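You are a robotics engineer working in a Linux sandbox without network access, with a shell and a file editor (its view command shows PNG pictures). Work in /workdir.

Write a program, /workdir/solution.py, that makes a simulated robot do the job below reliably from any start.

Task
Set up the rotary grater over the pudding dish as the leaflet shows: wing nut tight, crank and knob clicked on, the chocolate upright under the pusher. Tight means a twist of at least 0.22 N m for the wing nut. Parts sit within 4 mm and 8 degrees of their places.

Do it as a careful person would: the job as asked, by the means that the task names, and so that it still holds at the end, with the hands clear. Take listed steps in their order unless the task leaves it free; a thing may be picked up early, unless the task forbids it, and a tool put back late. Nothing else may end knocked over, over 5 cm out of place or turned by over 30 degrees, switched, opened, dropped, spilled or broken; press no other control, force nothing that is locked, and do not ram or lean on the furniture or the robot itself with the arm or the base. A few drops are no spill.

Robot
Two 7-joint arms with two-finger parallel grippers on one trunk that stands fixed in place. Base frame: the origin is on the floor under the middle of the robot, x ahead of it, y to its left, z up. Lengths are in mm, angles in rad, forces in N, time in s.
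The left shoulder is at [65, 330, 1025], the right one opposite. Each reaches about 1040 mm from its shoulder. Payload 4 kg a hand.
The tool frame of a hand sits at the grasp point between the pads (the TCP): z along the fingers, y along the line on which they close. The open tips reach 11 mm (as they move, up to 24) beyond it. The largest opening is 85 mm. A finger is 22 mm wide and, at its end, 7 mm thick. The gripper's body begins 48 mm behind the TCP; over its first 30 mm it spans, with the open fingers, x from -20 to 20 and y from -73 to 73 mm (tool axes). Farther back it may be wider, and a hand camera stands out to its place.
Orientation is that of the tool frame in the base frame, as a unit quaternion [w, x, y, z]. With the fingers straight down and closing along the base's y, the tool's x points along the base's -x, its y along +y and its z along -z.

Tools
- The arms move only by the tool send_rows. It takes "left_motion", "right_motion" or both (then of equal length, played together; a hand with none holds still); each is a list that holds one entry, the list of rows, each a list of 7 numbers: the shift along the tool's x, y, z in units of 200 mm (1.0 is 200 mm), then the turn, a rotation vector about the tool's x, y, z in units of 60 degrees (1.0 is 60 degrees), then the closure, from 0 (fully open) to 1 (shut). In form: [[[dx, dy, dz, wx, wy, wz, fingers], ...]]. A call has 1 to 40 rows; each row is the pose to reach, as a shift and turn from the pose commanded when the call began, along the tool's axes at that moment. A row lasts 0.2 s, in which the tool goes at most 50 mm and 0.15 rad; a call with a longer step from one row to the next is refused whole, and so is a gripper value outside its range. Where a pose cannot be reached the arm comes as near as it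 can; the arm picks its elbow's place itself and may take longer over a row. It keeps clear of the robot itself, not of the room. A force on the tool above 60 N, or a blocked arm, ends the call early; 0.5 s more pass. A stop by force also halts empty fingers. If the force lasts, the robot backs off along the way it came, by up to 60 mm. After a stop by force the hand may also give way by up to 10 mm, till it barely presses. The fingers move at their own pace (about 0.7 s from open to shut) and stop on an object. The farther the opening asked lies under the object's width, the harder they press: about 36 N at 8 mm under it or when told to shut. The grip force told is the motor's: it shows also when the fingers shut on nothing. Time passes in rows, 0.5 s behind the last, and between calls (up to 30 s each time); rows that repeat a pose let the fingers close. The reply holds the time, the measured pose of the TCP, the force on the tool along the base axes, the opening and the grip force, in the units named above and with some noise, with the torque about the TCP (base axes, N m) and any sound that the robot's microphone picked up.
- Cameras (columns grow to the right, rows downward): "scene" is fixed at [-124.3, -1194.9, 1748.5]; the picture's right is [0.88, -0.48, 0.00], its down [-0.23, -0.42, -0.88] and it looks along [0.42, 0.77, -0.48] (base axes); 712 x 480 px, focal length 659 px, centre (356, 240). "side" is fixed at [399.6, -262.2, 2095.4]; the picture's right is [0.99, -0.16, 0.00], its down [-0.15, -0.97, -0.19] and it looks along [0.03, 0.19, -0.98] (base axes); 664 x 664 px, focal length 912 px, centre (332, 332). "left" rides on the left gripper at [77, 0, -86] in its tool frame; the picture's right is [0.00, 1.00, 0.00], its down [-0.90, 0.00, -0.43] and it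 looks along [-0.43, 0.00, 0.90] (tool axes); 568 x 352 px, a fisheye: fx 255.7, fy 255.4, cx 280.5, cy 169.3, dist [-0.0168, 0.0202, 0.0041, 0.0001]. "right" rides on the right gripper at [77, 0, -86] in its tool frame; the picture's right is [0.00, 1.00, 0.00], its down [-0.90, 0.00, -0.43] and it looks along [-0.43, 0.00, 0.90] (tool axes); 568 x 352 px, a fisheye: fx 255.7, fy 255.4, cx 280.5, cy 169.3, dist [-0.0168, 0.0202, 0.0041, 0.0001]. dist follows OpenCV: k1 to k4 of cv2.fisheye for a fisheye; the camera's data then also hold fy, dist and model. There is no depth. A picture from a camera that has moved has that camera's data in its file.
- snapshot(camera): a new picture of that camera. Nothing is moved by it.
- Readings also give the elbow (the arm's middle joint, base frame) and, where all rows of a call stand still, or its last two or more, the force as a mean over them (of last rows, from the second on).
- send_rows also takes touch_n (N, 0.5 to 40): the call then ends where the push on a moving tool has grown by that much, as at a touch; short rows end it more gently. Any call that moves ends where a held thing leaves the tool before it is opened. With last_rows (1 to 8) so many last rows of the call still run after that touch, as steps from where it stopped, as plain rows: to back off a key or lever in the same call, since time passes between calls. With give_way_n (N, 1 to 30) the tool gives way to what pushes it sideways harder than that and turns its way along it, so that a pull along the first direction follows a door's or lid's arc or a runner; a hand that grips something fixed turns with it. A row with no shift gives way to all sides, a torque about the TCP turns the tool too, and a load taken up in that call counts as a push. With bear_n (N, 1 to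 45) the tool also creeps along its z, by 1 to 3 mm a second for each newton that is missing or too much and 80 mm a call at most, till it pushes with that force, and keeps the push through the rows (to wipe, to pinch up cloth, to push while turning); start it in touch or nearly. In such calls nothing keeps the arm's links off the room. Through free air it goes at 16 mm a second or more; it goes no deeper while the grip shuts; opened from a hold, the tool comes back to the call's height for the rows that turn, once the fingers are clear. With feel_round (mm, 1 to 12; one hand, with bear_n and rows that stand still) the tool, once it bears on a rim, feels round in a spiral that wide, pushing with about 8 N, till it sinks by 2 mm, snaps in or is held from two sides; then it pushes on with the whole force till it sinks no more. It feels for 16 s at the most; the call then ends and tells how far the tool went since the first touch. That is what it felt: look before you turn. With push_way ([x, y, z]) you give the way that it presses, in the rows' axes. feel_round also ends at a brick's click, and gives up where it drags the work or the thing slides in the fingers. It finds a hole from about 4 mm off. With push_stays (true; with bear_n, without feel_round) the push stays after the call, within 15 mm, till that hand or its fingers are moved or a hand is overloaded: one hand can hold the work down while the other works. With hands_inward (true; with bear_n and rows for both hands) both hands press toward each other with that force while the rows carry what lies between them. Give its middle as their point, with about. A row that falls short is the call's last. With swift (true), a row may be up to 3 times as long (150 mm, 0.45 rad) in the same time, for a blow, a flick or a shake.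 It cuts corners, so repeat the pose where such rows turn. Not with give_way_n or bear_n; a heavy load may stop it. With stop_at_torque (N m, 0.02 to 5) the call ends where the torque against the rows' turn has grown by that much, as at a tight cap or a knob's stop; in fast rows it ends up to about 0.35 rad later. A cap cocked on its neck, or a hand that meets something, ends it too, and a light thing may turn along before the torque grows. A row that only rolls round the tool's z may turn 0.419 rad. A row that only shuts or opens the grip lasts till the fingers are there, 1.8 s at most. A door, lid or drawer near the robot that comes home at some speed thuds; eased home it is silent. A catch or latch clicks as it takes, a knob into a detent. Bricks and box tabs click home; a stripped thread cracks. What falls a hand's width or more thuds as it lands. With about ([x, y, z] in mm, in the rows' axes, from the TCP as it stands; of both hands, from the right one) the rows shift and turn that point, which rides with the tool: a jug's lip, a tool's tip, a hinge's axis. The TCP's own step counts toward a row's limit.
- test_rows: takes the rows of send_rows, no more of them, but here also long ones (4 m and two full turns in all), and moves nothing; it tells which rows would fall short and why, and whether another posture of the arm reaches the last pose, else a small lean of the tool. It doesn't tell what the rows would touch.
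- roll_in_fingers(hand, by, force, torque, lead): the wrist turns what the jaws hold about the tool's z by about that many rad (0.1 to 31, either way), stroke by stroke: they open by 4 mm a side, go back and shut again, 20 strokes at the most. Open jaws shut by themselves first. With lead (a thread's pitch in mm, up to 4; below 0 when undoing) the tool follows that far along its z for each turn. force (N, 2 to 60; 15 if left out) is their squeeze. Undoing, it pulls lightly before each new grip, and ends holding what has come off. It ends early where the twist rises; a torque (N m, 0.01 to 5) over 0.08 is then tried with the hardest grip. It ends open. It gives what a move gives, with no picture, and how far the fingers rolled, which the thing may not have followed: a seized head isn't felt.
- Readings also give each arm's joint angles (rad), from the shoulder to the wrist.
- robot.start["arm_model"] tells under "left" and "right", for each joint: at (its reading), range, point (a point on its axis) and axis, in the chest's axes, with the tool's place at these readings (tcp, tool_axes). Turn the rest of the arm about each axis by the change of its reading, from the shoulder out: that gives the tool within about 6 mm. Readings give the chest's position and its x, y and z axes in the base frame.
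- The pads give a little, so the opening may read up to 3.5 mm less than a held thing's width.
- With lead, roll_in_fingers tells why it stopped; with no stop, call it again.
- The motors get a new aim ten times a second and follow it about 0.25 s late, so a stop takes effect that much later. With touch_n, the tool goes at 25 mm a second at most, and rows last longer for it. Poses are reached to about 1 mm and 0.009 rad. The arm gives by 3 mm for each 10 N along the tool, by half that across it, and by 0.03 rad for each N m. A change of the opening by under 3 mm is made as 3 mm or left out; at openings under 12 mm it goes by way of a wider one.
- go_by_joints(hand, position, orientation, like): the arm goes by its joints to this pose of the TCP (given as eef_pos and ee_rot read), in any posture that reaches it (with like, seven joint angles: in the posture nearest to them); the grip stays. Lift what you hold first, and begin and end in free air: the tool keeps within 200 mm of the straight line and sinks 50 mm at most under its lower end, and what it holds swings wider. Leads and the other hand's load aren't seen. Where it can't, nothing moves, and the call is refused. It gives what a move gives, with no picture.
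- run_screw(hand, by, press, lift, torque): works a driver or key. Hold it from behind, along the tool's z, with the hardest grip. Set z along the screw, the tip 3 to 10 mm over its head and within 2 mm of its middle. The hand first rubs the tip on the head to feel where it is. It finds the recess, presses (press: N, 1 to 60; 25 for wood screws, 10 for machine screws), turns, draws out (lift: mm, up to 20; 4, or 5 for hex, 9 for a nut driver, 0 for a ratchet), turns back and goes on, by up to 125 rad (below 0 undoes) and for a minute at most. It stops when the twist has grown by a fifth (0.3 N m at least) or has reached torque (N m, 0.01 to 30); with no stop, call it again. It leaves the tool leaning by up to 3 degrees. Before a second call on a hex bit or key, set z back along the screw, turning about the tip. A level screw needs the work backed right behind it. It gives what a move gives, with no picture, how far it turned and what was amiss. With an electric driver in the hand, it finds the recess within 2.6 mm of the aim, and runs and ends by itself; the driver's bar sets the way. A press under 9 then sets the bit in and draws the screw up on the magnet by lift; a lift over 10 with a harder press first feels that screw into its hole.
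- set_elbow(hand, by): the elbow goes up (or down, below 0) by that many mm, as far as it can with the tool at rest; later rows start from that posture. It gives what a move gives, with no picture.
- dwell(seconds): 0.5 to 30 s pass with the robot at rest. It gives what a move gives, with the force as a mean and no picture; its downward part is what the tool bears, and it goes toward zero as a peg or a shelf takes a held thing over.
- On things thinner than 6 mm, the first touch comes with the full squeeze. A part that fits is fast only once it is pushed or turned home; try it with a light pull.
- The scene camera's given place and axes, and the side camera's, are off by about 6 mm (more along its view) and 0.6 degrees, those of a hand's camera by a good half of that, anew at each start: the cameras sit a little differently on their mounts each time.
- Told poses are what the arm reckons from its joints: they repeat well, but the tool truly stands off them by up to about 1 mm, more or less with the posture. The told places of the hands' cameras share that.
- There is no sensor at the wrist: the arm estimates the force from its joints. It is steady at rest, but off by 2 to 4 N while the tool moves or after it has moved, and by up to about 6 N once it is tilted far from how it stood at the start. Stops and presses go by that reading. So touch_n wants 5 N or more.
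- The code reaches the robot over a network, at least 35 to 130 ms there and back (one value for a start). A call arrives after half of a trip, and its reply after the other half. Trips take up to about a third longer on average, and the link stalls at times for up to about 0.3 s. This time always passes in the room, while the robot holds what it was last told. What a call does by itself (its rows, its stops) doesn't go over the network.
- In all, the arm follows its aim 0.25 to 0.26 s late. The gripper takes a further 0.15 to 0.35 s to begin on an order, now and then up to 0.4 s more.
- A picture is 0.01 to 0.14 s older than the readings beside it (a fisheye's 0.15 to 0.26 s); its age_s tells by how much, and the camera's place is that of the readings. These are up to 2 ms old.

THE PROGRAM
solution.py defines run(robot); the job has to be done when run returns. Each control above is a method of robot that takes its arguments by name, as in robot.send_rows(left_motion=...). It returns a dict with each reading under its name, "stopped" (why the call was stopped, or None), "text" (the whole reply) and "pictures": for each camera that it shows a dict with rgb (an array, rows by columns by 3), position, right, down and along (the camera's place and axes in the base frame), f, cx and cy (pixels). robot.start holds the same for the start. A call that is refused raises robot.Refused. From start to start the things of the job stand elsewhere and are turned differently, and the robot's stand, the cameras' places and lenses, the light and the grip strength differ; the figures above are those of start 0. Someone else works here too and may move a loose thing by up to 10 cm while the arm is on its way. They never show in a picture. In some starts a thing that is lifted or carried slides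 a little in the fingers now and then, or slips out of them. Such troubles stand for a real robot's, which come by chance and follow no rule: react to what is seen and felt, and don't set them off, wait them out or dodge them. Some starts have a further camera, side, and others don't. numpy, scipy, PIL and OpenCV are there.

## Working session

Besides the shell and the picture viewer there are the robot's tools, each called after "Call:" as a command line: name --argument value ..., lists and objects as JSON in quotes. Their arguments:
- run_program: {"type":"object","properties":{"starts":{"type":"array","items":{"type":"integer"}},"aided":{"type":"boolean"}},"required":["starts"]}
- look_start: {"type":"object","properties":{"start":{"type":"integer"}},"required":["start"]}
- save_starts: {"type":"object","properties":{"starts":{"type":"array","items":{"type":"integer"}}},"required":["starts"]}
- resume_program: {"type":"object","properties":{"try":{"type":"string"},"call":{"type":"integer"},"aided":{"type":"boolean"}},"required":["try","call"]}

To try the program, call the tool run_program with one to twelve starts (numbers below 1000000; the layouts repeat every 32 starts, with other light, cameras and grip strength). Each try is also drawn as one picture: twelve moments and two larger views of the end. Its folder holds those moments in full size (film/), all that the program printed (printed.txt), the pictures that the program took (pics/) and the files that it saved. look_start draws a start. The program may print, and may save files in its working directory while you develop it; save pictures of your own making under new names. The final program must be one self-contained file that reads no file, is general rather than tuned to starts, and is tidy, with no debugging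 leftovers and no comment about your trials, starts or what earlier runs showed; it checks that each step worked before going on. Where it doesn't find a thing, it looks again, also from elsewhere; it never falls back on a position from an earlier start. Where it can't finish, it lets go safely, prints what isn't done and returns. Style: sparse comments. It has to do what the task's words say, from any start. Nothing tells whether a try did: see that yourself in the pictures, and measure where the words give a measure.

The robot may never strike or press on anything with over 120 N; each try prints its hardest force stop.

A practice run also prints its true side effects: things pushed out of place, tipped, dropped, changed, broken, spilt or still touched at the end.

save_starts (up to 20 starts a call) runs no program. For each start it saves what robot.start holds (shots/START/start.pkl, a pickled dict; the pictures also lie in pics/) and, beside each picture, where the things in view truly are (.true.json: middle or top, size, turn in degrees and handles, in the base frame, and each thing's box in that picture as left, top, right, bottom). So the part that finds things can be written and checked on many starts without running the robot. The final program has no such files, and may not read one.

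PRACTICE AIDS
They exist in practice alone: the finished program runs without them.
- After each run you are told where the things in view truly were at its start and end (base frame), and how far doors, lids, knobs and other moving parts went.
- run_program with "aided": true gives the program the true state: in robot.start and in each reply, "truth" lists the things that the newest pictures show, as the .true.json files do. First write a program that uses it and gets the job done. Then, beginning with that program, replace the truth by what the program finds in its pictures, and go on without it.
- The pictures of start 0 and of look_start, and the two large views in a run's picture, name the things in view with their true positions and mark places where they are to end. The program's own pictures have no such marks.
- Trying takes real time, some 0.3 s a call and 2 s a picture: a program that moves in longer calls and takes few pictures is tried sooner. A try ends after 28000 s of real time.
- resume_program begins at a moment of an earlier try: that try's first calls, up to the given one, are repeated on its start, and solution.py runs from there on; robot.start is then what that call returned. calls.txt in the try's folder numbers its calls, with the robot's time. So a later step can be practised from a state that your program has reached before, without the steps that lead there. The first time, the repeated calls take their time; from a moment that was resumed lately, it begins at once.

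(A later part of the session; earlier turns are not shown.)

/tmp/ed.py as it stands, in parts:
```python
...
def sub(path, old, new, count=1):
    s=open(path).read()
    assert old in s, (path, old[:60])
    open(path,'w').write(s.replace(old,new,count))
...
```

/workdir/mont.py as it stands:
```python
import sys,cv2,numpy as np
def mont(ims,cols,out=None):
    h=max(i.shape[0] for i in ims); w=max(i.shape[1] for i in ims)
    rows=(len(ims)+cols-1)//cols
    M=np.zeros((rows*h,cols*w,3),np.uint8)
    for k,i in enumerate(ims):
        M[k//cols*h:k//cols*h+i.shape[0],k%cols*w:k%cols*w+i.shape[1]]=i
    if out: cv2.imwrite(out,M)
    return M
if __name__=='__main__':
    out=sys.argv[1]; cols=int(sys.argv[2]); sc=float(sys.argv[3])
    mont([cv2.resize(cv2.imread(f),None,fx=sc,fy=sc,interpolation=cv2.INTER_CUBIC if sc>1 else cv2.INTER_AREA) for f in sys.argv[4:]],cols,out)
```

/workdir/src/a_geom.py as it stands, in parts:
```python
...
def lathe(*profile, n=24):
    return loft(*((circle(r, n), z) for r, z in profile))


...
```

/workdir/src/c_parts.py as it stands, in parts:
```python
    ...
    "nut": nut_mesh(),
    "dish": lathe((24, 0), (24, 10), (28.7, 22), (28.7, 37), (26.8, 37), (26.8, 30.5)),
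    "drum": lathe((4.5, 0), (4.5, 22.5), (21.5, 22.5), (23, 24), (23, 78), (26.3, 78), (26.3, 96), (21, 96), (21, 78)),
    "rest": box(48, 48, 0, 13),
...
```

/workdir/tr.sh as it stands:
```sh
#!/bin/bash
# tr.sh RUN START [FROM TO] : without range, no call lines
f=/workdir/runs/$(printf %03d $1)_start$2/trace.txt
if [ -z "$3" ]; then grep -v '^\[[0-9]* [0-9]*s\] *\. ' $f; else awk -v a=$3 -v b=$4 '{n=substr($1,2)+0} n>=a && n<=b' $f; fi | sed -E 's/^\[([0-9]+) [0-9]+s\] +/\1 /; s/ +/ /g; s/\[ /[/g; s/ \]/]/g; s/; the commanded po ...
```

```bash
cd /workdir; cat src/l_job.py; cat dev_tail.py
```

```text
# ---------------------------------------------------------------- the job

SWING = 58
TIGHT = 0.36


class Job(Handler):
    def foreseen(self, name, at):
        """The things as they will stand when it is this part's turn."""
        earlier = list(SEATS)[:list(SEATS).index(name)]
        return at | {part: seat_of(part, at, self.loose) for part in earlier if part in self.loose}

    def seat_plan(self, name, at=None):
        things = self.at if at is None else self.foreseen(name, at)
        loose, self.loose = self.loose, self.loose - set(list(SEATS)[:list(SEATS).index(name)])
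        try:
            backed = (lambda plan: self.backing_pose(plan, things) is not None) if name in ("crank", "knob") else None
            return self.plan(name, seat_goals(name, things, self.loose), None if at is None else things, backed)
        finally:
            self.loose = loose

    def seat_cost(self, name, at):
        plan = self.seat_plan(name, at)
        return plan.cost if plan else np.inf

    def backing_pose(self, plan, at):
        """Tool pose and posture in which the other hand backs the drum while the plan's hand pushes."""
        arm, other = plan.arm, self.other(plan.arm)
        points = cloud({k: T for k, T in at.items() if k not in (plan.name, "drum")})
        space = self.space(other, points, hand_balls(36), alone=True)
        C, r = arm_balls(arm.chain, np.array(plan.postures[-2:]), hand_balls(plan.width))
        space.balls = np.r_[space.balls, np.c_[C[0], r], np.c_[C[1], r]]
        best = np.inf, None
        for cost, T in sorted(backing(at["drum"]), key=lambda option: option[0]):
            before = moved(T, 10 * at["drum"][:3, 2])
            if cost < best[0] and min(hand_clearance(A, 36, points) for A in [T] + upward(before)) > 6:
                Q, effort = space.thread([space.postures(A, 14) for A in (moved(before, 60 * EZ), T)], other.q)
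                if cost + effort < best[0]:
                    best = cost + effort, (T, Q[0])
        return best[1]

    def next_move(self, name):
        """A plan that mounts the part, or else one that makes way for that."""
        direct = self.seat_plan(name)
        if direct and (direct.cost < 40 or self.holder(name) or self.moves[name] > 1):
            return direct, True
        self.moves[name] += 1
        if not self.holder(name):
            others = {k: self.at[k] for k in self.loose - {name}}
            ideal = self.seat_plan(name, {k: T for k, T in self.at.items() if k not in others})
            if ideal and ideal.cost < 40:
                for blocker in in_the_way(ideal, others):
                    plan = self.lay_anew(blocker, lambda at: self.seat_cost(blocker, at), swept(ideal))
                    if plan:
                        return plan, False
        plan = self.lay_anew(name, lambda at: self.seat_cost(name, at))
        if plan and (not direct or plan.cost < direct.cost + 15):
            return plan, False
        if direct:
            return direct, True
        raise Lost(f"there is no way to bring the {name} to its place")

    def set_aside(self, name, keep_clear=()):
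        plan = self.lay_anew(name, lambda at: min(self.seat_cost(name, at), 80), keep_clear)
        if plan is None:
            raise Lost(f"there is no place to put the {name} aside")
        self.set_down(plan)

    def aim(self, plan):
        """Look at the held part and its seat; the seat as the plan has the part turned in it."""
        arm, name = plan.arm, plan.name
        own_turn = inv(seat_of(name, self.at, self.loose)) @ plan.goal.pose
        view = arm.look()
        self.locate_in_hand(view, arm)
        self.locate_assembly(view, plan.goal.pose[:3, 3] + 0.4 * plan.goal.out)
        if name == "knob":
            self.at["crank"] = self.hanging([view]).pose
        seat = seat_of(name, self.at, self.loose) @ own_turn
        far, turned = gap(seat @ inv(arm.held), plan.goal.pose @ inv(plan.held))
        if (far > 8 or turned > 10) and not any(Planner(self, name, self.at).places(arm.held, plan.width, [plan.goal._replace(pose=seat)])):
            raise Trouble(f"the {name} has shifted in the fingers")
        return seat

    def hanging(self, views):
        T = self.at["crank"]
        starts = [T @ turn(EZ, swung) for swung in (0, -4, 4)]
        hiding = screens(views, "crank", T, self.at)
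        return max((fit(views, MESH["crank"], A, vec(0.4, 0.7, 0.7, 0.7, 0.7, 5), A, hiding) for A in starts), key=share)

    def insert(self, arm, seat):
        """Slide the held part along its axis into its seat."""
        name, way, T = arm.holds, -seat[:3, 2], seat @ inv(arm.held)
        arm.go(moved(T, -(SEATS[name][2] - 4) * way), step=5, rest=2, touch_n=10)

        def short():
            return (T[:3, 3] - arm.T[:3, 3]) @ way

        arm.move(moved(T, 0 * way if name == "chocolate" else 3 * way), step=1.5, touch_n=7)
        if short() > 2 + 3 * (name in ("crank", "knob")) and arm.opening > arm.width - 5:
            arm.slide(-2 * way)
            arm.follow([arm.T] * 3, bear_n=8, feel_round=4, push_way=(way @ arm.T[:3, :3]).tolist())
        if arm.opening < arm.width - 5:
            raise Trouble(f"the {name} has slipped out of the fingers")
        if short() > 2.5 + 3 * (name in ("crank", "knob")):
            arm.go(moved(arm.T, (short() - SEATS[name][2]) * way), step=5)
            raise Trouble(f"the {name} doesn't go in")

    def back_drum(self, plan):
        other, found = self.other(plan.arm), self.backing_pose(plan, self.at)
        if found is None:
            raise Trouble("the other hand can't get behind the drum")
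        (T, posture), out = found, self.at["drum"][:3, 2]
        other.open_to(36)
        self.travel(other, moved(T, 10 * out + 60 * EZ), posture)
        other.go(moved(T, 10 * out), step=8, touch_n=12)
        other.move(moved(T, -4 * out), step=1, touch_n=5)
        other.slide(0.8 * out)

    def click_on(self, arm, way):
        """Press with both hands toward each other until the part snaps on."""
        name, ways = arm.holds, {arm: way, self.other(arm): -way}
        idle = {hand: hand.force for hand in ways}

        def push(hand):
            return (idle[hand] - hand.force) @ ways[hand]

        def press(steps):
            self.call("send_rows", **{hand.side + "_motion": hand.rows([moved(hand.T, d * ways[hand])] * 3) for hand, d in steps.items()})

        for force in np.arange(7, 48 if name == "crank" else 32, 4):
            if not self.snapped:
                press({hand: np.clip(0.4 * (force - push(hand)), -2, 4) for hand in ways})
        for _ in range(4):
            if max(map(push, ways)) > 3:
                press({hand: -0.35 * max(push(hand) + 1, 0) for hand in ways})
        if not self.snapped:
            T = arm.T
            arm.move(moved(T, -SEATS[name][2] * way), step=1, touch_n=6)
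            if gap(T, arm.T)[0] > 6 or arm.opening < arm.width - 5:
                raise Trouble(f"the {name} doesn't click on")

    def seat(self, plan):
        arm, name = plan.arm, plan.name
        self.fetch(plan)
        if name in ("crank", "knob"):
            self.back_drum(plan)
        seat, self.snapped = self.aim(plan), False
        self.insert(arm, seat)
        if name in ("crank", "knob"):
            self.click_on(arm, -seat[:3, 2])
        self.loose.discard(name)
        arm.holds, self.at[name] = None, seat
        if name == "chocolate":
            self.at[name] = seat @ shift(z=-27.3)
        self.let_go(arm)
        if name in ("crank", "knob"):
            self.other(arm).go(moved(self.other(arm).T, 10 * self.at["drum"][:3, 2]), step=5)
            self.withdraw(self.other(arm))
        self.confirm(name, [arm.look()])

    def confirm(self, name, views):
        T = self.at[name]
        match = self.hanging(views) if name == "crank" else refit(views, name, T, self.at, vec(1.5, 1.5, 1.5, 3, 3, 3))
        return match

    def nut_postures(self):
        """The arm and lean that turn the wing nut most easily, and the posture to begin in."""
        base, points, best = self.at["base"], cloud({k: T for k, T in self.at.items() if k not in ("nut", "washer", "base")}), (np.inf,)
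        for arm, tilt in product(self.arms, (45, 50, 40)):
            poses = [wrench(base, 0, tilt) @ shift(z=-45)] + [wrench(base, swing, tilt) for swing in (0, 30, SWING, 30, 0, -30, -SWING)]
            space = self.space(arm, points, hand_balls(46), alone=True)
            Q, cost = space.thread([space.postures(T, 14) for T in poses], arm.q)
            free = min(hand_clearance(T, 46, points) for T in poses)
            if free > 3 and Q:
                best = min(best, (cost + 20 / free + abs(tilt - 45) / 2, arm, tilt, Q[0]), key=lambda option: option[0])
        if len(best) == 1:
            raise Lost("there is no room to turn the wing nut")
        return best[1:]

    def tighten(self):
        """Turn the wing nut stroke by stroke, taking it now by its hub, now by its wing tips."""
        arm, tilt, posture = self.nut_postures()
        self.park(self.other(arm))
        arm.open_to(46)
        self.travel(arm, wrench(self.at["base"], 0, tilt) @ shift(z=-45), posture)
        self.locate_assembly(arm.look(), self.at["nut"][:3, 3])
        base, stud = self.at["base"], self.at["base"] @ STUD

        def swing():
            return heading((inv(base) @ arm.T)[:3, 2]) - 90

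        def swings(to, step):
            return np.r_[np.linspace(swing(), to, int(abs(to - swing()) / step) + 2)[1:], to, to]

        def twist():
            return (arm.moment + np.cross(arm.T[:3, 3] - stud[:3, 3], arm.force))[2]

        wings, limit = heading((inv(base) @ self.at["nut"])[:3, 0]) - 90, 0.4
        arm.go(wrench(base, 0, tilt), step=5, touch_n=12)
        for _ in range(45):
            wings, nearly = (wings + SWING - 18) % 180 - SWING + 18, self.screwed > 5.2 * 360
            start = min(wings, SWING)
            arm.check(arm.follow([wrench(base, s, tilt) for s in swings(start, 8)]))
            arm.open_to(0, wrench(base, start, tilt))
            if arm.opening < 12:
                self.unseat("nut")
            stroke = [stud @ turn(EZ, s - swing()) @ inv(stud) @ arm.T for s in swings(-SWING, 4 if nearly else 8)]
            stopped = arm.follow(stroke, stop_at_torque=limit if nearly else 0.7)["stopped"]
            loaded, lag = twist(), 11 if arm.opening < 20 else np.clip(wings - start + 4, 60, 85)
            arm.open_to(46)
            self.screwed += np.clip(wings - swing() - lag, 0, 130)
            wings = swing() + lag
            self.at["nut"] = stud @ shift(z=max(20.6 - self.screwed / 360, 14.5)) @ turn(EZ, wings + 90)
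            self.tight = loaded - twist() > TIGHT and self.screwed > 4 * 360
            if self.tight:
                break
            limit = min(limit + 0.1, 0.7) if stopped else limit
        arm.follow([wrench(base, s, tilt) for s in swings(np.clip(swing(), -40, 40), 8)])
        arm.go(arm.T @ shift(z=-25), step=8)
        self.withdraw(arm)
        if not self.tight:
            raise Trouble("the wing nut doesn't get tight")

    def unseat(self, name):
        self.loose.add(name)
        self.missing.add(name)
        raise Trouble(f"the {name} isn't in its place")

    def turn_base(self):
        """Slide the base round by its post until its stud is on the robot's side; first clear the room for that."""
        base, others = self.at["base"], {k: T for k, T in self.at.items() if k != "base"}
        points, offsets = cloud(others), plane(np.arange(-24, 25, 4), np.arange(-24, 25, 4), 0).reshape(-1, 3)
        spots = base[:3, 3] + offsets
        room = np.minimum(cKDTree(points * (1, 1, 0)).query(spots * (1, 1, 0))[0], room_gap(self.walls, spots))
        best = (np.minimum(room, 118) - 0.15 * np.linalg.norm(offsets, axis=1)).argmax()
        if room[best] < 110:
            name = min(self.loose, key=lambda k: np.linalg.norm((apply(others[k], CLOUD[k]) - spots[best])[:, :2], axis=1).min())
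            disc = spots[best] + np.concatenate([np.c_[circle(r), np.zeros(24)] for r in (40, 80, 120)])
            return self.set_aside(name, disc)

        def way(base, by):
            return [pose(spots[best]) @ turn(EZ, a) @ pose(R=base[:3, :3]) for a in np.linspace(0, by, int(abs(by) / 6) + 2)]

        options, short_way = [(np.inf,)], wrap(-90 - heading(base[:3, 0]))
        for arm, S, tilt, by in product(self.arms, spins(4), (0, 20, -20), (short_way, short_way - 360 * np.sign(short_way))):
            grip = POST @ S @ pinch(across(0, 16), tilt, 22, 12)
            poses = [moved(base @ grip, 70 * EZ), base @ grip] + [T @ grip for T in way(base, by)[::-4][::-1]]
            if abs(by) < 200 and min(hand_clearance(T, 40, points) for T in poses) > 8:
                space = self.space(arm, points, hand_balls(40), alone=True)
                Q, cost = space.thread([space.postures(T, 14) for T in poses], arm.q)
                options.append((cost + abs(tilt) / 5, arm, grip, by, Q))
        if min(option[0] for option in options) == np.inf:
            raise Lost("the base can't be turned")
        _, arm, grip, by, Q = min(options, key=lambda option: option[0])
        self.park(self.other(arm))
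        arm.open_to(40)
        self.travel(arm, moved(base @ grip, 70 * EZ), Q[0])
        view = arm.look()
        self.locate_assembly(view, (base @ POST)[:3, 3])
        self.watch(view, base[:3, 3])
        base = self.at["base"]
        arm.go(base @ grip, step=5, touch_n=10)
        self.missing.add("base")
        arm.open_to(0)
        if abs(arm.opening - 22) > 4:
            raise Trouble("the fingers have missed the post")
        arm.go(moved(arm.T, 12 * EZ), step=3, rest=2)
        arm.check(arm.follow([moved(T @ grip, 4 * EZ) for T in way(base, by)[:1] * 3 + way(base, by) + way(base, by)[-1:]]))
        self.put("base", way(base, by)[-1])
        arm.move(moved(arm.T, -12 * EZ), step=3, rest=2)
        arm.open_to(40)
        arm.go(moved(arm.T, 70 * EZ), step=10)
        self.locate_assembly(arm.look(), (self.at["base"] @ POST)[:3, 3])

    def recover(self):
        for arm in self.arms:
            if arm.holds and arm.opening < arm.width - 5:
                self.missing.add(arm.holds)
                arm.holds = None
            if not arm.holds:
                if arm.closure > 0.99:
                    arm.open_to(min(85, arm.opening + PLAY))
                self.withdraw(arm)

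    def step(self):
        """The next thing to be done; false when nothing is left."""
        self.find_missing()
        name = next((name for name in SEATS if name in self.loose), None)
        held = next((arm.holds for arm in self.arms if arm.holds), name)
        if held != name:
            self.set_aside(held)
        elif name == "housing" and abs(wrap(heading(self.at["base"][:3, 0]) + 90)) > 35:
            self.turn_base()
        elif "nut" not in self.loose and not self.tight:
            self.tighten()
        elif name:
            plan, final = self.next_move(name)
            self.seat(plan) if final else self.set_down(plan)
        else:
            return False
        return True

    def do(self):
        self.tight, self.screwed, self.moves = False, 0, dict.fromkeys(SEATS, 0)
        self.get_bearings()
        troubles = 0
        while True:
            try:
                if not self.step():
                    break
            except Trouble as trouble:
                print("trying again:", trouble)
                troubles += 1
                if troubles > 12:
                    raise Lost("too many things went wrong")
                self.recover()
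        for arm in self.arms:
            self.park(arm)


def run(robot):
    job = Job(robot)
    job.do()


# ---- dev logging
import pickle, time, traceback, functools, sys
np.set_printoptions(precision=1, suppress=True, linewidth=220)
_LOG = open('trace.txt', 'w'); _N = [0]; _T0 = time.time(); _JOB = []; _TAG = ['']; _DEPTH = [0]
NAMES={'grater base':'base','grater housing':'housing','thick washer':'washer','pudding dish':'dish','grater drum':'drum','grater hopper':'hopper','chocolate chunk':'chocolate','grater pusher':'pusher','wing nut':'nut','grater crank':'crank','crank knob':'knob','drum rest':'rest'}
CAP = 2100; _TROUBLES = [0]
class _Cap(BaseException): pass
def log(*a):
    print(f'[{_N[0]} {time.time()-_T0:.0f}s]', ' ' * _DEPTH[0], *a, file=_LOG, flush=True)
def _state(job):
    return dict(at=dict(job.at), loose=set(job.loose), missing=set(job.missing), corner=job.corner, tight=getattr(job,'tight',False), screwed=getattr(job,'screwed',0), moves=dict(getattr(job,'moves',{})),
                arms={a.side: (a.mount, a.closure, a.holds, a.held, a.width) for a in job.arms}, n=_N[0])
class _Robot:
    def __init__(s, robot): s.r = robot; s.start = robot.start; s.Refused = robot.Refused
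    def __getattr__(s, name):
        def f(**kw):
            if time.time() - _T0 > CAP or _TROUBLES[0] > 5: raise _Cap()
            try: r = getattr(s.r, name)(**kw)
            except s.Refused as e:
                log('REFUSED', name, str(e)[:300]); raise
            _N[0] += 1
            if name == 'snapshot':
                j = _JOB[0]; cam = kw['camera']
                rec = dict(tag=f'{_TAG[0]}@{_N[0]}', cam=cam, pic=r['pictures'][cam], truth=r.get('truth'), left=j.left.T, right=j.right.T, op=(j.left.opening, j.right.opening), mount=getattr(getattr(j, cam, None), 'mount', None), state=_state(j))
                with open('log.pkl', 'ab') as o: pickle.dump(rec, o)
                s.truth = {NAMES[t['name']]: t for t in r.get('truth') or [] if t['name'] in NAMES}
            else:
                ex = [l for l in r['text'].split('\n') if l.strip() and not l.startswith(('left_','right_','chest','clock','truth','left joints','right joints','stops so far','hardest press'))]
                side = kw.get('hand') or ('left' if 'left_motion' in kw else 'right' if 'right_motion' in kw else None)
                opts = {k: v for k, v in kw.items() if k in ('touch_n', 'feel_round', 'stop_at_torque')}
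                for sd in ([side] if side and not ('left_motion' in kw and 'right_motion' in kw) else ['left','right'] if side else []):
                    log('  .', name[:4], sd[0], np.array(r[sd + '_eef_pos']), 'F', np.array(r[sd + '_contact_force']), 'Mz', r[sd + '_moment'][2], *(['sw', round(heading((inv(_JOB[0].at['base']) @ read_pose(r, sd))[:3, 2]) - 90), round(_JOB[0].screwed)] if _TAG[0].startswith('tighten') else []), 'op', r[sd + '_opening'], opts or '', ' | '.join(ex)[:260])
                if not side and ex: log('  .', name, ' | '.join(ex)[:260])
            return r
        return f
def _mid(name):
    P = MESH[name].tris.reshape(-1, 3); return (P.min(0) + P.max(0)) / 2
def _err(job, name):
    t = getattr(job.robot, 'truth', {}).get(name)
    return '' if t is None or name not in job.at else f"err {apply(job.at[name], _mid(name)) - t['centre']} tilt {t.get('tilt')} yaw {t.get('yaw')}"
def _show(x):
    if isinstance(x, Plan):
        E = x.goal.pose @ inv(x.held)
        return f'<{x.name} {x.arm.side} c{x.cost:.0f} w{x.width:.0f} lean {lean(x.pick):.0f}/{lean(E):.0f} cam {E[2,0]:.1f} n{len(x.poses)} to {x.goal.pose[:3,3]}>'
    if isinstance(x, Arm): return x.side
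    if isinstance(x, Match): return f'M({x.share:.2f},{x.length})'
    if isinstance(x, (str, bool, float, np.floating)): return f'{x:.2f}' if isinstance(x, (float, np.floating)) else str(x)
    if isinstance(x, tuple): return ' '.join(map(_show, x))
    return ''
def _wrap(cls, name, tag=False, quiet=False):
    f = getattr(cls, name)
    @functools.wraps(f)
    def g(self, *a, **k):
        if tag: _TAG[0] = name + '_' + next((x.name if isinstance(x, Plan) else x for x in a if isinstance(x, (Plan, str))), '')
        if not quiet: log(name, *map(_show, a))
        _TROUBLES[0] += name == 'recover'
        if name == 'step':
            with open('steps.pkl', 'ab') as o: pickle.dump(_state(self), o)
        _DEPTH[0] += 1; before = dict(self.at)
        try: r = f(self, *a, **k)
        except Exception as e:
            _DEPTH[0] -= 1
            if not hasattr(e, 'told'): log('!!', name, repr(e)[:200]); e.told = 1
            raise
        _DEPTH[0] -= 1
        if name.startswith('locate') or name == 'confirm':
            n = a[1] if name == 'locate' else 'base' if name == 'locate_assembly' else a[1].holds if name == 'locate_in_hand' else a[0]
            T = r.pose if name == 'confirm' and isinstance(r, Match) else self.at[n]
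            log(name, n, _show(_LAST[0]), _show(r), 'moved', centre(n, T) - centre(n, before[n]), f'{apart(n, T, before[n])[1]:.1f}deg', _err(self, n))
        elif name == 'recognise':
            for n in self.at:
                if n not in before or before[n] is not self.at[n]: log('   found', n, centre(n, self.at[n]), self.at[n][2, :3], _err(self, n))
            log('   missing', self.missing)
        elif _show(r) and name != 'step': log(name, '->', _show(r))
        return r
    setattr(cls, name, g)
_LAST = [None]
_fit0 = fit
def fit(*a, **k):
    _LAST[0] = _fit0(*a, **k); return _LAST[0]
for _n in ('step', 'next_move', 'lay_anew', 'insert', 'click_on', 'let_go', 'recover', 'back_drum', 'recognise', 'nut_postures'):
    if hasattr(Job, _n): _wrap(Job, _n)
for _n in ('take', 'set_down', 'seat', 'tighten', 'aim', 'find_missing', 'get_bearings', 'turn_base', 'inspect'):
    if hasattr(Job, _n): _wrap(Job, _n, True, _n == 'find_missing')
for _n in ('locate', 'locate_assembly', 'locate_in_hand', 'confirm'): _wrap(Job, _n, quiet=True)
_init0 = Job.__init__
def _init(self, robot):
    _init0(self, robot); _JOB.append(self)
Job.__init__ = _init
_run0 = run
RESUME = None
def run(robot):
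    if RESUME:
        import glob
        d = glob.glob(f'/workdir/runs/{RESUME[0]}')[0]; S = []
        with open(d + '/steps.pkl', 'rb') as f:
            while f.peek(1): S.append(pickle.load(f))
        st = [s for s in S if s['n'] == RESUME[1]][-1]; _N[0] = st['n']
        robot.start.setdefault('arm_model', pickle.load(open('/workdir/shots/0/start.pkl', 'rb'))['arm_model'])
        def bearings(job):
            job.at, job.loose, job.missing, job.corner, job.tight, job.moves = (st[k] for k in ('at', 'loose', 'missing', 'corner', 'tight', 'moves'))
            job.room = kitchen(job.corner); job.screwed = st.get('screwed', 0)
            for a in job.arms: a.mount, a.closure, a.holds, a.held, a.width = st['arms'][a.side]
        Job.get_bearings = bearings
    try: _run0(_Robot(robot))
    except _Cap: log('CAP'); print('CAP')
    except Exception:
        log(traceback.format_exc()); print(traceback.format_exc()[-300:])
    log('END', _JOB[0].reply['clock'], 'loose', _JOB[0].loose); print('calls', _N[0], 'real', round(time.time() - _T0), 'loose', _JOB[0].loose)
```

```bash
cd /workdir; cat v/sf.py; cat v/c.py; cat dry.py; cat ed.py
```

```text
from dev import *
RUNS=[d.split('/')[-1] for d in glob.glob('/workdir/runs/031_*')]
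def gather(name,runs=None,kinds=('take','aim','conf'),most=40):
    obs=[]
    for d in runs or RUNS:
        S=load(f"{int(d[:3])}:{d.split('start')[1]}"); n={}
        for s,v in S:
            t=s['tag'].split('@')[0]; st=s['state']; holds=[a[2] for a in st['arms'].values()]
            if not t.endswith('_'+name) or t.startswith('find'): continue
            kind='aim' if name in holds else 'take' if name in st['loose'] else 'conf'
            n[kind]=n.get(kind,0)+1
            if kind not in kinds or n[kind]>2: continue
            T=st['at'][name]; tr=[x for x in s['truth'] if x['name'].split()[-1]==name or name=='chocolate' and 'choc' in x['name']]
            P=MESH[name].tris.reshape(-1,3)
            if not tr or np.linalg.norm(apply(T,(P.min(0)+P.max(0))/2)-tr[0]['centre'])>5: continue
            sp={'take':vec(1.5,1.5,0.5,0.3,0.3,3),'aim':vec(1,1,0.7,1.2,1.2,1.5),'conf':vec(1.2,1.2,0.7,1,1,2)}[kind]
            if name in('drum','knob') and kind=='take': sp[3:5]=1
            obs.append(dict(v=v,T=T,sp=sp,sc=screens([v],name,T,st['at'])[0],key=f"{d[:3]}:{d.split('start')[1]}@{s['tag'].split('@')[1]}",kind=kind,frame=pose(centre(name,T)),x=np.zeros(6)))
    return obs[:most]
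def joint(obs,build,p0,fixed=(),iters=(5,4,3,2,2,1.5,1.5),prior=1.5):
    p=dict(p0); keys=[k for k in p if k not in fixed]
    for reach in iters:
        m=build(p); ms=[build({**p,k:p[k]+0.01}) for k in keys]; H=np.eye(len(keys))*20/prior**2; g=np.array([p[k]-p0[k] for k in keys])*20/prior**2; back=[]; sh=[]
        assert all(len(x.edges)==len(m.edges) for x in ms)
        for o in obs:
            v=o['v']; place=lambda x:o['frame']@nudge(x)@inv(o['frame'])@o['T']; T=place(o['x'])
            idx,s,n,ol=v.edge_points(m,T,o['sc'])
            if len(idx)<10: continue
            pts=lambda m:m.edges[idx,0]*(1-s)+m.edges[idx,1]*s
            uv=v.project(apply(T,pts(m))); d,st=v.find_edges(uv,n,reach,np.full(len(uv),2.)); q=uv+d[:,None]*n
            res=lambda m,x:((v.project(apply(place(x),pts(m)))-q)*n).sum(1)
            r=res(m,o['x']); A=np.stack([(res(m,o['x']+0.01*e)-r)/0.01 for e in np.eye(6)],1); B=np.stack([(res(x,o['x'])-r)/0.01 for x in ms],1)
            w=st**2/(st**2+25)/(1+(r/(0.5*reach))**2)**2
            Haa=A.T@(A*w[:,None])+np.diag(6/o['sp']**2); Hab=A.T@(B*w[:,None]); ga=A.T@(w*r)+6*o['x']/o['sp']**2; Hi=np.linalg.inv(Haa)
            H+=B.T@(B*w[:,None])-Hab.T@Hi@Hab; g+=B.T@(w*r)-Hab.T@Hi@ga; back.append((o,Hi,Hab,ga)); wt=np.where(ol,1,.3); o['share']=wt@((abs(r)<1)&(st>2.5))/(wt.sum()+5); sh.append(o['share']); o['pose']=T
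        dx=-np.linalg.solve(H,g)*1.3
        for k,d in zip(keys,dx): p[k]+=d
        for o,Hi,Hab,ga in back: o['x']=o['x']-Hi@(ga+Hab@dx)
    sd=np.sqrt(np.diag(np.linalg.inv(H)))
    print(len(obs),'share',np.mean(sh).round(2),' '.join(f'{k}={p[k]:.2f}({s:.2f})' for k,s in zip(keys,sd)))
    for kind in('take','aim','conf'):
        X=np.array([np.r_[o['x'],o.get('share',0)] for o in obs if o['kind']==kind])
        if len(X): print('  ',kind,len(X),'mean',X.mean(0),'sd',X.std(0))
    return p
def sheet(obs,m,w,out,n=8):
    obs=[o for o in obs if 'pose' in o]; obs=[obs[i] for i in np.unique(np.linspace(0,len(obs)-1,n).astype(int))]; ims=[]
    for o in obs:
        ims.append(overlay(o['v'],[(m,o['pose'])],w=w,out=380,screens=o['sc'])); cv2.putText(ims[-1],f"{o['key']} {o['share']:.2f}",(4,16),0,0.5,(0,255,255),1)
    mont(ims,4,out)
# c.py NAME/width RUN:START@call ... : raw crop over overlay (pose after the fit that followed, refitted)
from dev import *
name,_,w=sys.argv[1].partition('/'); w=int(w or 120); top=[];bot=[]; cache_={}
for key in sys.argv[2:]:
    run,_,tag=key.partition('@'); S=cache_.setdefault(run,None) or load(run); cache_[run]=S
    s,v=next((s,v) for s,v in S if s['tag'].endswith('@'+tag) or s['tag'].startswith(tag))
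    at=s['state']['at']; T=at[name]
    c=v.project(centre(name,T)); sc=screens([v],name,T,at)
    m=fit([v],MESH[name],T,vec(1.5,1.5,1,1,1,2),pose(centre(name,T)),sc,WIDE[2:])
    top.append(overlay(v,[],c=c,w=w,out=380)); im=overlay(v,[(MESH[name],m.pose)],c=c,w=w,out=380,screens=sc[0]); cv2.putText(im,f"{key} {m.share:.2f}",(4,16),0,0.5,(0,255,255),1); bot.append(im)
mont(top+bot,len(top),'v/a.png')
# dry run of the job on truth with a kinematic robot:  dry.py START ...
from simw import *
import traceback
class Refused(Exception): pass
class Fake:
    Refused=Refused
    def __init__(s,k): s.start=start(k); s.k=k
def dry(k,verbose=False):
    out=[]; t0=time.time(); N=[0]; warn=[]
    class J(Job):
        def get_bearings(s):
            s.corner=vec(396,-312)+stand(k); s.room=kitchen(s.corner); s.at=true_poses(truth(k)); s.reply=dict(s.reply)
            for a in s.arms:
                Q,c=s.space(a,alone=True).postures(pose((150,300*(1 if a is s.left else -1),1150))@turn(EZ,90*(1 if a is s.left else -1))@DOWN); s.setq(a,Q[(c+2*np.linalg.norm(Q-a.q,axis=1)).argmin()])
        def setq(s,a,q,T=None):
            T=a.chain.forward(q)[2][0] if T is None else T
            s.reply[a.side+'_joint angles']=q; s.reply[a.side+'_eef_pos']=T[:3,3]; s.reply[a.side+'_ee_rot']=quaternion(T)
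        def call(s,name,**g):
            N[0]+=1; s.reply=dict(s.reply,stopped=None,text='')
            if name=='go_by_joints':
                a=getattr(s,g['hand']); s.setq(a,np.array(g['like']),read_pose({'x_ee_rot':g['orientation'],'x_eef_pos':g['position']},'x'))
            if name=='send_rows':
                for a in s.arms:
                    rows=g.get(a.side+'_motion')
                    if not rows: continue
                    assert len(rows[0])<=40, 'too many rows'
                    T0=prev=a.T
                    for i,r in enumerate(rows[0]):
                        T=T0@pose(200*vec(*r[:3]),rot(np.radians(60)*vec(*r[3:6]))); far,tu=gap(prev,T); prev=T
                        assert far<50 and tu<8.59,('row too long',far,tu)
                        if i%3 and i<len(rows[0])-1 or far+tu<1e-6 and gap(a.T,T)[0]<1e-3: continue
                        Q=a.chain.inverse(T,np.arange(-170,171,5)); Q=Q[a.chain.slack(Q)>0] if len(Q) else Q
                        d=np.linalg.norm(Q-a.q,axis=1) if len(Q) else np.array([9])
                        if d.min()>1.3: warn.append(f'jump{d.min():.1f}@{out[-1][:12] if out else ""}')
                        s.setq(a,Q[d.argmin()] if len(Q) else a.q,T)
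                    s.reply[a.side+'_opening']=max(85*(1-a.closure),s.expect if a.closure>0.99 else 0)
                if len([1 for a in s.arms if a.side+'_motion' in g])==2: s.snapped=True
            for a in s.arms:
                if a.holds: s.at[a.holds]=a.T@a.held
            return s.reply
        def take(s,p): s.expect=p.width; super().take(p)
        def turn_base(s): s.expect=22; out.append('TURN'); super().turn_base()
        def tighten(s):
            arm,tilt,q=s.nut_postures(); s.park(s.other(arm)); arm.open_to(46); s.travel(arm,wrench(s.at['base'],0,tilt)@shift(z=-45),q)
            for w in (0,30,58,30,0,-30,-58,-40): arm.go(wrench(s.at['base'],w,tilt))
            arm.go(arm.T@shift(z=-25)); s.withdraw(arm); s.tight=True; s.at['nut']=s.at['nut']@shift(z=-6); out.append(f'tight{arm.side[0].upper()}{tilt}')
        def locate(s,*a): pass
        def locate_assembly(s,*a): s.missing.discard('base')
        def locate_in_hand(s,*a): return 1
        def watch(s,*a): pass
        def hanging(s,*a): return Match(s.at['crank'],1,100)
        def confirm(s,*a): pass
        def inspect(s,*a): return True
        def seat(s,p): out.append(show(p) if p.cost>30 else p.name[:3]+p.arm.side[0].upper()); super().seat(p)
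        def set_down(s,p): out.append(f'**LAY {show(p)} up{p.goal.pose[2,:3].round(1)}**'); super().set_down(p)
        def recover(s): out.append('TROUBLE'); super().recover()
    Arm.look=lambda a:None
    j=J(Fake(k)); dry.job=j
    try: j.do()
    except Lost as e: out.append(f'LOST {e}')
    except Exception: out.append(traceback.format_exc()[-700:])
    print('==',k,f'{time.time()-t0:.0f}s',N[0],' | '.join(out),warn[:4],flush=True)
if __name__=='__main__':
    for k in map(int,sys.argv[1:]): dry(k)
import re
def sub(path, old, new, count=1):
    s=open(path).read()
    assert old in s, (path, old[:60])
    open(path,'w').write(s.replace(old,new,count))
def method(path, name, new):
    s=open(path).read()
    m=re.search(r'^( *)def '+name+r'\(.*?(?=\n\n+(?:\1| {0,4})(?:def |class |@|#|[A-Z_]+ ?[,=])|\Z)', s, re.S|re.M)
    i=m.start(); ind=m.group(1)
    lines=s[i:].split('\n'); k=1
    while k<len(lines) and (not lines[k].strip() or lines[k].startswith(ind+' ')): k+=1
    while not lines[k-1].strip(): k-=1
    open(path,'w').write(s[:i]+new.strip('\n')+'\n'+'\n'.join(lines[k:]))
```

```bash
cd /workdir; for s in 3 20; do ./tr.sh 31 $s | grep -E "locate|confirm" | cut -c1-150; done
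```

```text
53 locate housing M(0.71,312) moved [0.7 -0.7 -0.5] 0.3deg err [0.5 -1.7 0.9] tilt 0 yaw 77.0
68 locate_in_hand housing M(0.15,377) 0.64 moved [0.4 -0.5 -0.5] 0.2deg err [0.6 0.2 0.2] tilt 0 yaw -95.0
68 locate_assembly base M(0.90,113) moved [-0.2 0.8 -0.] 0.2deg err [0.6 1.2 0.1] tilt 0 yaw -95.0
75 confirm housing M(0.77,304) M(0.77,304) moved [-0.5 -0.8 0.2] 0.6deg err [0.9 0.8 -0.3] tilt 0 yaw -95.0
87 locate washer M(0.86,43) moved [-0.6 0.4 0.] 0.4deg err [0.1 0.2 -0.1] tilt 0 yaw -10.0
97 locate_in_hand washer M(0.76,40) 0.76 moved [-0.3 -0.2 0.1] 0.6deg err [0. 0.3 0.1] tilt 1 yaw -42.0
97 locate_assembly base M(0.76,494) moved [-1.3 -0.7 0.8] 0.2deg err [-0.8 0.5 0.9] tilt 0 yaw -95.0
104 confirm washer M(0.83,42) M(0.83,42) moved [0.2 -0.2 0.1] 0.1deg err [-0.5 0.8 -0.] tilt 0 yaw -42.0
112 locate nut M(0.79,59) moved [-0.9 0.1 0.] 0.5deg err [-0.4 -0.1 0.3] tilt 0 yaw 62.0
124 locate_in_hand nut M(0.74,68) 0.74 moved [0.3 -0.1 -0.1] 0.3deg err [-0.3 -0.2 0.] tilt 0 yaw 9.0
124 locate_assembly base M(0.85,601) moved [0.3 -0.2 0.5] 0.2deg err [-0.5 0.2 1.4] tilt 0 yaw -95.0
131 confirm nut M(0.81,62) M(0.81,62) moved [1.2 -0.5 0.] 0.6deg err [-1.3 0.6 0.9] tilt 0 yaw 9.0
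135 locate_assembly base M(0.77,535) moved [0. 0.2 -0.5] 0.4deg err [-0.5 0.4 0.9] tilt 0 yaw -95.0
213 locate dish M(0.73,194) moved [0.3 -1.6 -0.4] 0.7deg err [0.9 -1.3 0.7] tilt 0 yaw -88.0
228 locate_in_hand dish M(0.21,203) 0.61 moved [1. -3.2 -1.9] 1.2deg err [0.6 -2.3 -1.5] tilt 0 yaw 114.0
228 locate_assembly base M(0.81,354) moved [-0.6 0.2 -0.6] 0.4deg err [-0.1 0.6 0.3] tilt 0 yaw -95.0
235 confirm dish M(0.75,133) M(0.75,133) moved [0.6 1.1 0.] 0.7deg err [-0.3 -0.8 -0.] tilt 0 yaw 113.0
242 locate drum M(0.68,204) moved [0.1 -0.4 -0.6] 0.9deg err [0.9 0.1 -0.6] tilt 90 yaw -98.0
253 locate_in_hand drum M(0.16,229) 0.41 moved [-1.7 2.4 3.8] 3.5deg err [-1.5 2.7 3.7] tilt 90 yaw -6.0
253 locate_assembly base M(0.94,89) moved [0. -0.2 -0.] 0.0deg err [-0. 0.4 0.3] tilt 0 yaw -95.0
262 confirm drum M(0.68,129) M(0.68,129) moved [-0.8 0.7 -0.9] 0.8deg err [0.9 -1.1 0.6] tilt 90 yaw -5.0
274 locate crank M(0.78,97) moved [-1.2 -0.2 -0.1] 0.5deg err [-1. -0.4 0.4] tilt 0 yaw -107.0
292 locate_in_hand crank M(0.23,57) 0.68 moved [0.7 -1.8 1.6] 1.3deg err [0.3 -2.1 0.5] tilt 90 yaw -10.0
292 locate_assembly base M(0.77,305) moved [-0.7 -0.8 0.5] 0.1deg err [-0.7 -0.4 0.8] tilt 0 yaw -95.0
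309 confirm crank M(0.71,80) M(0.73,80) moved [1.2 -0.5 -0.4] 2.3deg err [-1.2 -0.2 0.3] tilt 90 yaw -10.0
318 locate knob M(0.40,78) moved [0.2 -0.4 -0.1] 1.4deg err [0.6 -0.1 -0.4] tilt 86 yaw 142.0
330 locate_in_hand knob M(0.15,87) 0.43 moved [0.2 0.3 0.4] 0.6deg err [-0.4 0.2 -0.1] tilt 85 yaw 32.0
337 locate knob M(0.41,77) moved [1. 0.6 -0.1] 1.6deg err [1. 0.7 -0.8] tilt 86 yaw 30.0
346 locate knob M(0.59,64) moved [-1.5 -0.1 -0.1] 1.7deg err [-0.5 0.6 -0.9] tilt 86 yaw 30.0
366 locate_in_hand knob M(0.91,86) 0.91 moved [-0.1 -0.5 -0.5] 1.5deg err [-0.3 0. -0.5] tilt 89 yaw -3.0
366 locate_assembly base M(0.49,477) moved [-0.1 0.4 -0.] 0.2deg err [-0.8 -0. 0.7] tilt 0 yaw -95.0
385 confirm knob M(0.14,44) M(0.14,44) moved [0.1 -0.5 0.1] 0.2deg err [-6.5 1.1 -1.1] tilt 90 yaw -4.0
395 locate hopper M(0.47,136) moved [0.6 -0.2 -0.] 0.2deg err [1.1 -0.7 0.2] tilt 0 yaw 56.0
407 locate_in_hand hopper M(0.34,165) 0.66 moved [0.1 -0.9 0.8] 0.2deg err [1.1 0.2 0.7] tilt 0 yaw 85.0
407 locate_assembly base M(0.64,367) moved [1.9 -0.3 0.1] 0.1deg err [1.1 -0.3 0.8] tilt 0 yaw -95.0
414 confirm hopper M(0.78,141) M(0.78,141) moved [-0.4 0.4 0.3] 0.1deg err [1.2 -0.4 0.4] tilt 0 yaw 85.0
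422 locate chocolate M(0.92,59) moved [1. -0. 0.] 0.3deg err [1. -0.1 0.1] tilt 0 yaw 61.0
434 locate_in_hand chocolate M(0.24,61) 0.74 moved [-1.3 0.3 -2.5] 0.8deg err [-0. 0.1 -2.7] tilt 0 yaw 85.0
434 locate_assembly base M(0.78,431) moved [-0.5 0.2 0.] 0.1deg err [0.6 -0.1 0.8] tilt 0 yaw -95.0
440 confirm chocolate M(0.12,37) M(0.12,37) moved [-0.1 -0.1 0.1] 0.1deg err [-1.3 -2.1 1.1] tilt 1 yaw 84.0
448 locate pusher M(0.57,106) moved [-0.8 0.3 -0.1] 2.6deg err [-0. -0.4 -0.1] tilt 0 yaw -176.0
461 locate_in_hand pusher M(0.34,92) 0.59 moved [-0.1 -0.2 -0.] 0.6deg err [-0.3 -0.2 -0.2] tilt 0 yaw -95.0
461 locate_assembly base M(0.80,408) moved [-1.5 0.1 0.1] 0.2deg err [-0.9 -0. 0.9] tilt 0 yaw -95.0
468 confirm pusher M(0.76,91) M(0.76,91) moved [-0.6 0.5 -0.2] 1.7deg err [1.1 -0.1 1.] tilt 2 yaw -95.0
43 locate housing M(0.76,237) moved [-1.3 -0.4 0.1] 0.1deg err [-1.6 0.4 0.8] tilt 0 yaw -134.0
54 locate_in_hand housing M(0.73,223) 0.73 moved [-0.2 0.3 0.] 0.5deg err [-0.6 0.3 1.1] tilt 0 yaw -87.0
54 locate_assembly base M(0.95,115) moved [-0.7 -0.4 -0.1] 0.3deg err [-1.3 1. 0.1] tilt 0 yaw -87.0
61 confirm housing M(0.79,235) M(0.79,235) moved [-0.3 -0.9 1.8] 0.4deg err [-0.9 0.8 -0.3] tilt 0 yaw -87.0
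69 locate washer M(0.88,43) moved [-0.1 0.4 0.1] 2.1deg err [-0.9 1.4 0.] tilt 0 yaw 81.0
79 locate_in_hand washer M(0.13,48) 0.74 moved [0.1 1. 2.8] 2.6deg err [-0.5 1.1 2.6] tilt 1 yaw 71.0
79 locate_assembly base M(0.72,519) moved [0.1 0.8 0.9] 0.5deg err [-1.2 1.8 1.] tilt 0 yaw -87.0
88 confirm washer M(0.85,44) M(0.85,44) moved [-0.2 -0.9 0.5] 0.3deg err [-0.9 2. 0.1] tilt 0 yaw 74.0
97 locate nut M(0.81,64) moved [-1.3 0.1 -0.] 0.4deg err [-1.1 1.3 0.2] tilt 0 yaw -134.0
108 locate_in_hand nut M(0.71,73) 0.71 moved [-0.3 -0.3 0.2] 0.2deg err [-1.3 1.6 -0.1] tilt 1 yaw -162.0
108 locate_assembly base M(0.70,689) moved [-0.2 -0.3 1.5] 0.1deg err [-1.4 1.5 2.5] tilt 0 yaw -87.0
115 confirm nut M(0.81,66) M(0.81,66) moved [1.3 0.2 -0.] 0.2deg err [-1.1 1.7 1.9] tilt 0 yaw -162.0
121 locate_assembly base M(0.82,545) moved [-0.4 1.4 -0.1] 0.1deg err [-1.8 2.9 2.3] tilt 0 yaw -87.0
200 locate dish M(0.78,106) moved [-1.1 -1.1 0.1] 1.9deg err [-1.9 0. 1.] tilt 0 yaw -95.0
213 locate_in_hand dish M(0.28,205) 0.65 moved [-0.3 0. -0.4] 0.1deg err [-1. 0.2 0.6] tilt 0 yaw 139.0
213 locate_assembly base M(0.50,536) moved [-1.5 -1.1 -0.4] 1.3deg err [-1.3 0.7 2.] tilt 0 yaw -89.0
220 confirm dish M(0.80,114) M(0.80,114) moved [0.1 0.2 1.2] 1.7deg err [-1.1 -0.6 1.6] tilt 0 yaw 138.0
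227 locate drum M(0.37,197) moved [-0.8 -0.9 -0.1] 0.1deg err [-1. 0.3 0.] tilt 90 yaw -85.0
238 locate_in_hand drum M(0.29,293) 0.60 moved [0.1 0. -0.2] 0.0deg err [-0.9 0.8 -0.4] tilt 90 yaw 2.0
238 locate_assembly base M(0.54,297) moved [-0.1 -0.6 -0.1] 0.7deg err [-1.4 0.1 1.9] tilt 0 yaw -89.0
248 confirm drum M(0.81,83) M(0.81,83) moved [-0.9 -1.3 -0.9] 1.3deg err [-1.2 0.5 2.2] tilt 90 yaw 3.0
258 locate crank M(0.51,123) moved [-0.4 -0.5 0.4] 0.0deg err [0.7 0.7 1.] tilt 0 yaw 123.0
279 locate_in_hand crank M(0.46,78) 0.67 moved [1.4 -2.1 2.8] 0.5deg err [0.7 -2.6 3.1] tilt 90 yaw 22.0
279 locate_assembly base M(0.82,467) moved [1. -0.2 0.2] 0.3deg err [-0.4 -0.1 2.1] tilt 0 yaw -89.0
298 confirm crank M(0.77,99) M(0.77,99) moved [1.1 -0.8 -0.2] 2.5deg err [-1.6 0.7 2.5] tilt 90 yaw 2.0
309 locate knob M(0.47,67) moved [-0.1 1.4 0.] 0.3deg err [0.1 2.1 -0.6] tilt 86 yaw -17.0
328 locate_in_hand knob M(0.38,92) 0.80 moved [-0.1 0.2 2.] 2.6deg err [-0.2 1.3 2.5] tilt 90 yaw 180.0
328 locate_assembly base M(0.44,512) moved [0.3 1.3 0.3] 0.3deg err [-0.1 1.1 2.4] tilt 0 yaw -89.0
342 confirm knob M(0.55,72) M(0.55,72) moved [-0.9 -0.4 0.4] 0.7deg err [1.4 1. 1.7] tilt 90 yaw -178.0
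353 !! locate Trouble("the hopper isn't where it was")
376 locate hopper M(0.39,133) moved [-1.4 -0.5 -0.2] 0.8deg err [-1.6 1. -0.1] tilt 0 yaw -134.0
388 locate_in_hand hopper M(0.72,134) 0.72 moved [0.1 0.2 -0.] 0.8deg err [-1.1 0.6 0.5] tilt 0 yaw -88.0
388 locate_assembly base M(0.49,341) moved [-0.1 -0.1 -0.] 0.0deg err [-0.1 1. 2.3] tilt 0 yaw -89.0
395 confirm hopper M(0.75,138) M(0.75,138) moved [-0.2 -0.2 -1.1] 0.7deg err [-0.4 0.6 1.9] tilt 0 yaw -88.0
402 locate chocolate M(0.86,49) moved [-2. 0.4 0.] 0.7deg err [-0.7 1.5 0.] tilt 0 yaw -54.0
415 locate_in_hand chocolate M(0.75,34) 0.75 moved [0.2 0. -0.1] 1.7deg err [-1.7 1. 0.4] tilt 0 yaw 2.0
415 locate_assembly base M(0.74,336) moved [-0.2 0.4 -0.1] 0.2deg err [-0.4 1.4 2.3] tilt 0 yaw -89.0
421 confirm chocolate M(0.24,53) M(0.24,53) moved [-0.9 -0.2 0.1] 0.9deg err [-1.7 5. 3.5] tilt 5 yaw 2.0
427 locate pusher M(0.49,103) moved [-2. -0.1 -0.2] 1.7deg err [-1.3 0.7 -0.2] tilt 0 yaw 73.0
440 locate_in_hand pusher M(0.31,115) 0.68 moved [-0.2 0.8 -1.] 1.2deg err [-1.2 -0.1 -1.3] tilt 0 yaw 91.0
440 locate_assembly base M(0.73,320) moved [-0.2 -0.4 -0.1] 0.3deg err [-0.6 1. 2.2] tilt 0 yaw -89.0
447 confirm pusher M(0.31,95) M(0.31,95) moved [0. 0.6 -0.5] 0.6deg err [-2.8 -0.4 3.2] tilt 5 yaw 92.0
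```

```bash
cd /workdir; ./py - <<'E'
from ed import *
sub('src/c_parts.py','lathe((24, 0), (24, 10), (28.7, 22), (28.7, 37), (26.8, 37), (26.8, 30.5))','lathe((23.2, 0), (24.3, 9.9), (28.55, 21.7), (28.65, 36.6), (26.7, 36.6), (26.7, 30.4), n=32)')
sub('src/c_parts.py','lathe((4.5, 0), (4.5, 22.5), (21.5, 22.5), (23, 24), (23, 78), (26.3, 78), (26.3, 96), (21, 96), (21, 78))','lathe((4.55, 0), (4.55, 22.8), (20, 22.8), (22.7, 25.6), (22.7, 78.3), (26.2, 78.3), (26.2, 96), (18.7, 96), (18.7, 50), n=32)')
E
ls runs/031_start3; cat dev.py | head -70; ./py v/c.py knob/90 31:3@318 31:3@330 31:3@366 31:20@309 31:20@342
```

```text
calls.txt
film
film.png
log.pkl
pics
printed.txt
solution.py
steps.pkl
trace.txt
import glob,pickle,json,sys
for f in sorted(glob.glob('/workdir/src/[a-z]_*.py')): exec(compile(open(f).read(),f,'exec'))
from mont import mont
np.set_printoptions(precision=2,suppress=True,linewidth=160)
def step6(d): return pose(d[:3],rot(np.asarray(d[3:])/57.3))
def overlay(v,items,c=None,w=120,out=360,gam=0.7,screens=()):
    if c is None: c=v.project(apply(items[0][1],(items[0][0].tris.reshape(-1,3).min(0)+items[0][0].tris.reshape(-1,3).max(0))/2))
    sc=out/w
    M=np.array([[sc,0,out/2-sc*c[0]],[0,sc,out/2-sc*c[1]]])
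    im=cv2.warpAffine(np.ascontiguousarray(v.pic['rgb'][...,::-1]),M,(out,out),flags=cv2.INTER_CUBIC)
    im=(255*(im/255.)**gam).astype(np.uint8)
    for m,T in items:
        idx,s,n,o=v.edge_points(m,T,screens,step=max(1,5/sc))
        P=m.edges[idx,0]+s*(m.edges[idx,1]-m.edges[idx,0])
        for q,oo in zip(v.project(apply(T,P))*sc+M[:,2],o):
            cv2.circle(im,(int(q[0]*16),int(q[1]*16)),10,(0,255,0) if oo else (255,255,0),-1,cv2.LINE_AA,4)
    return im
def shapefit(views,build,p0,fixed=(),iters=(6,4,3,2,2,1.5,1.5),mount=None,prior=3.,quiet=False,screens=()):
    """build(p)->(mesh,T); p dict; keys m0..m5 = mount of all views"""
    p=dict(p0); keys=[k for k in p if k not in fixed]
    def setm(p):
        if 'm0' in p:
            for v in views: v.mount=step6([p[f'm{i}'] for i in range(6)])
    for reach in iters:
        setm(p); m,T=build(p); obs=[]
        for v in views:
            idx,s,n,o=v.edge_points(m,T,screens)
            if len(idx)==0: continue
            P=m.edges[idx,0]+s*(m.edges[idx,1]-m.edges[idx,0]); uv=v.project(apply(T,P))
            d,st=v.find_edges(uv,n,reach); obs.append((v,idx,s,n,uv+d[:,None]*n,st/(st+5)))
        def res(p):
            setm(p); m,T=build(p)
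            return np.concatenate([((v.project(apply(T,m.edges[idx,0]+s*(m.edges[idx,1]-m.edges[idx,0])))-q)*n).sum(1) for v,idx,s,n,q,w in obs])
        w0=np.concatenate([o[-1] for o in obs]); r=res(p)
        J=np.stack([(res({**p,k:p[k]+0.01})-r)/0.01 for k in keys],1); dx=np.zeros(len(keys))
        off=np.array([p[k]-p0[k] for k in keys])
        for _ in range(6):
            e=r+J@dx; w=w0/(1+(e/(0.25*reach))**2)**2
            H=J.T@(J*w[:,None])+np.eye(len(keys))*10/prior**2
            dx=-np.linalg.solve(H,J.T@(w*r)+off*10/prior**2)
        for k,d in zip(keys,dx): p[k]+=d
    setm(p)
    if not quiet: print('n',len(r),'med',np.median(abs(e)).round(2),{k:round(float(v),2) for k,v in p.items()})
    return p
def load(run,pref=''):
    run=str(run); d=glob.glob(f'/workdir/runs/{int(run.split(":")[0]):03d}_start{run.split(":")[1] if ":" in run else "*"}')[0]
    if glob.glob(d+'/shots.pkl'): S=pickle.load(open(d+'/shots.pkl','rb'))
    else:
        S=[]
        with open(d+'/log.pkl','rb') as f:
            while f.peek(1): S.append(pickle.load(f))
    def mk(s):
        c=s['cam']
        return View(s['pic'],s.get('mount'),apply(s[c],hand_screen(s['op'][c=='right'])) if c in('left','right') else None)
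    return [(s,mk(s)) for s in S if s['tag'].startswith(pref)]
def start(s): return pickle.load(open(f'/workdir/shots/{s}/start.pkl','rb'))
def truth(s):
    T={}
    for f in glob.glob(f'/workdir/shots/{s}/pics/*.true.json'):
        for t in json.load(open(f))['things']: T[t['name']]=t
    return T
def stand(s):
    T=truth(s)
    for n,c in (('small burner cap',(569,-452)),('fridge door',(311,531)),('oven mode dial',(335,-429)),('front left knob',(443,-524))):
        if n in T: return np.array(T[n]['centre'][:2])-c
    return {2:vec(50,50),25:vec(50,100)}[s]
def rectify(v,x0,x1,y0,y1,z=900,res=1.):
    X,Y=np.meshgrid(np.arange(x1,x0,-res),np.arange(y1,y0,-res),indexing='ij')
    P=np.stack([X,Y,0*X+z],-1); uv=v.project(P); ok=v.shows(uv,1)&(apply(inv(v.T),P)[...,2]>0)
    return (v.sample(v.rgb,uv)*ok[...,None])[...,::-1].astype(np.uint8).copy()
```

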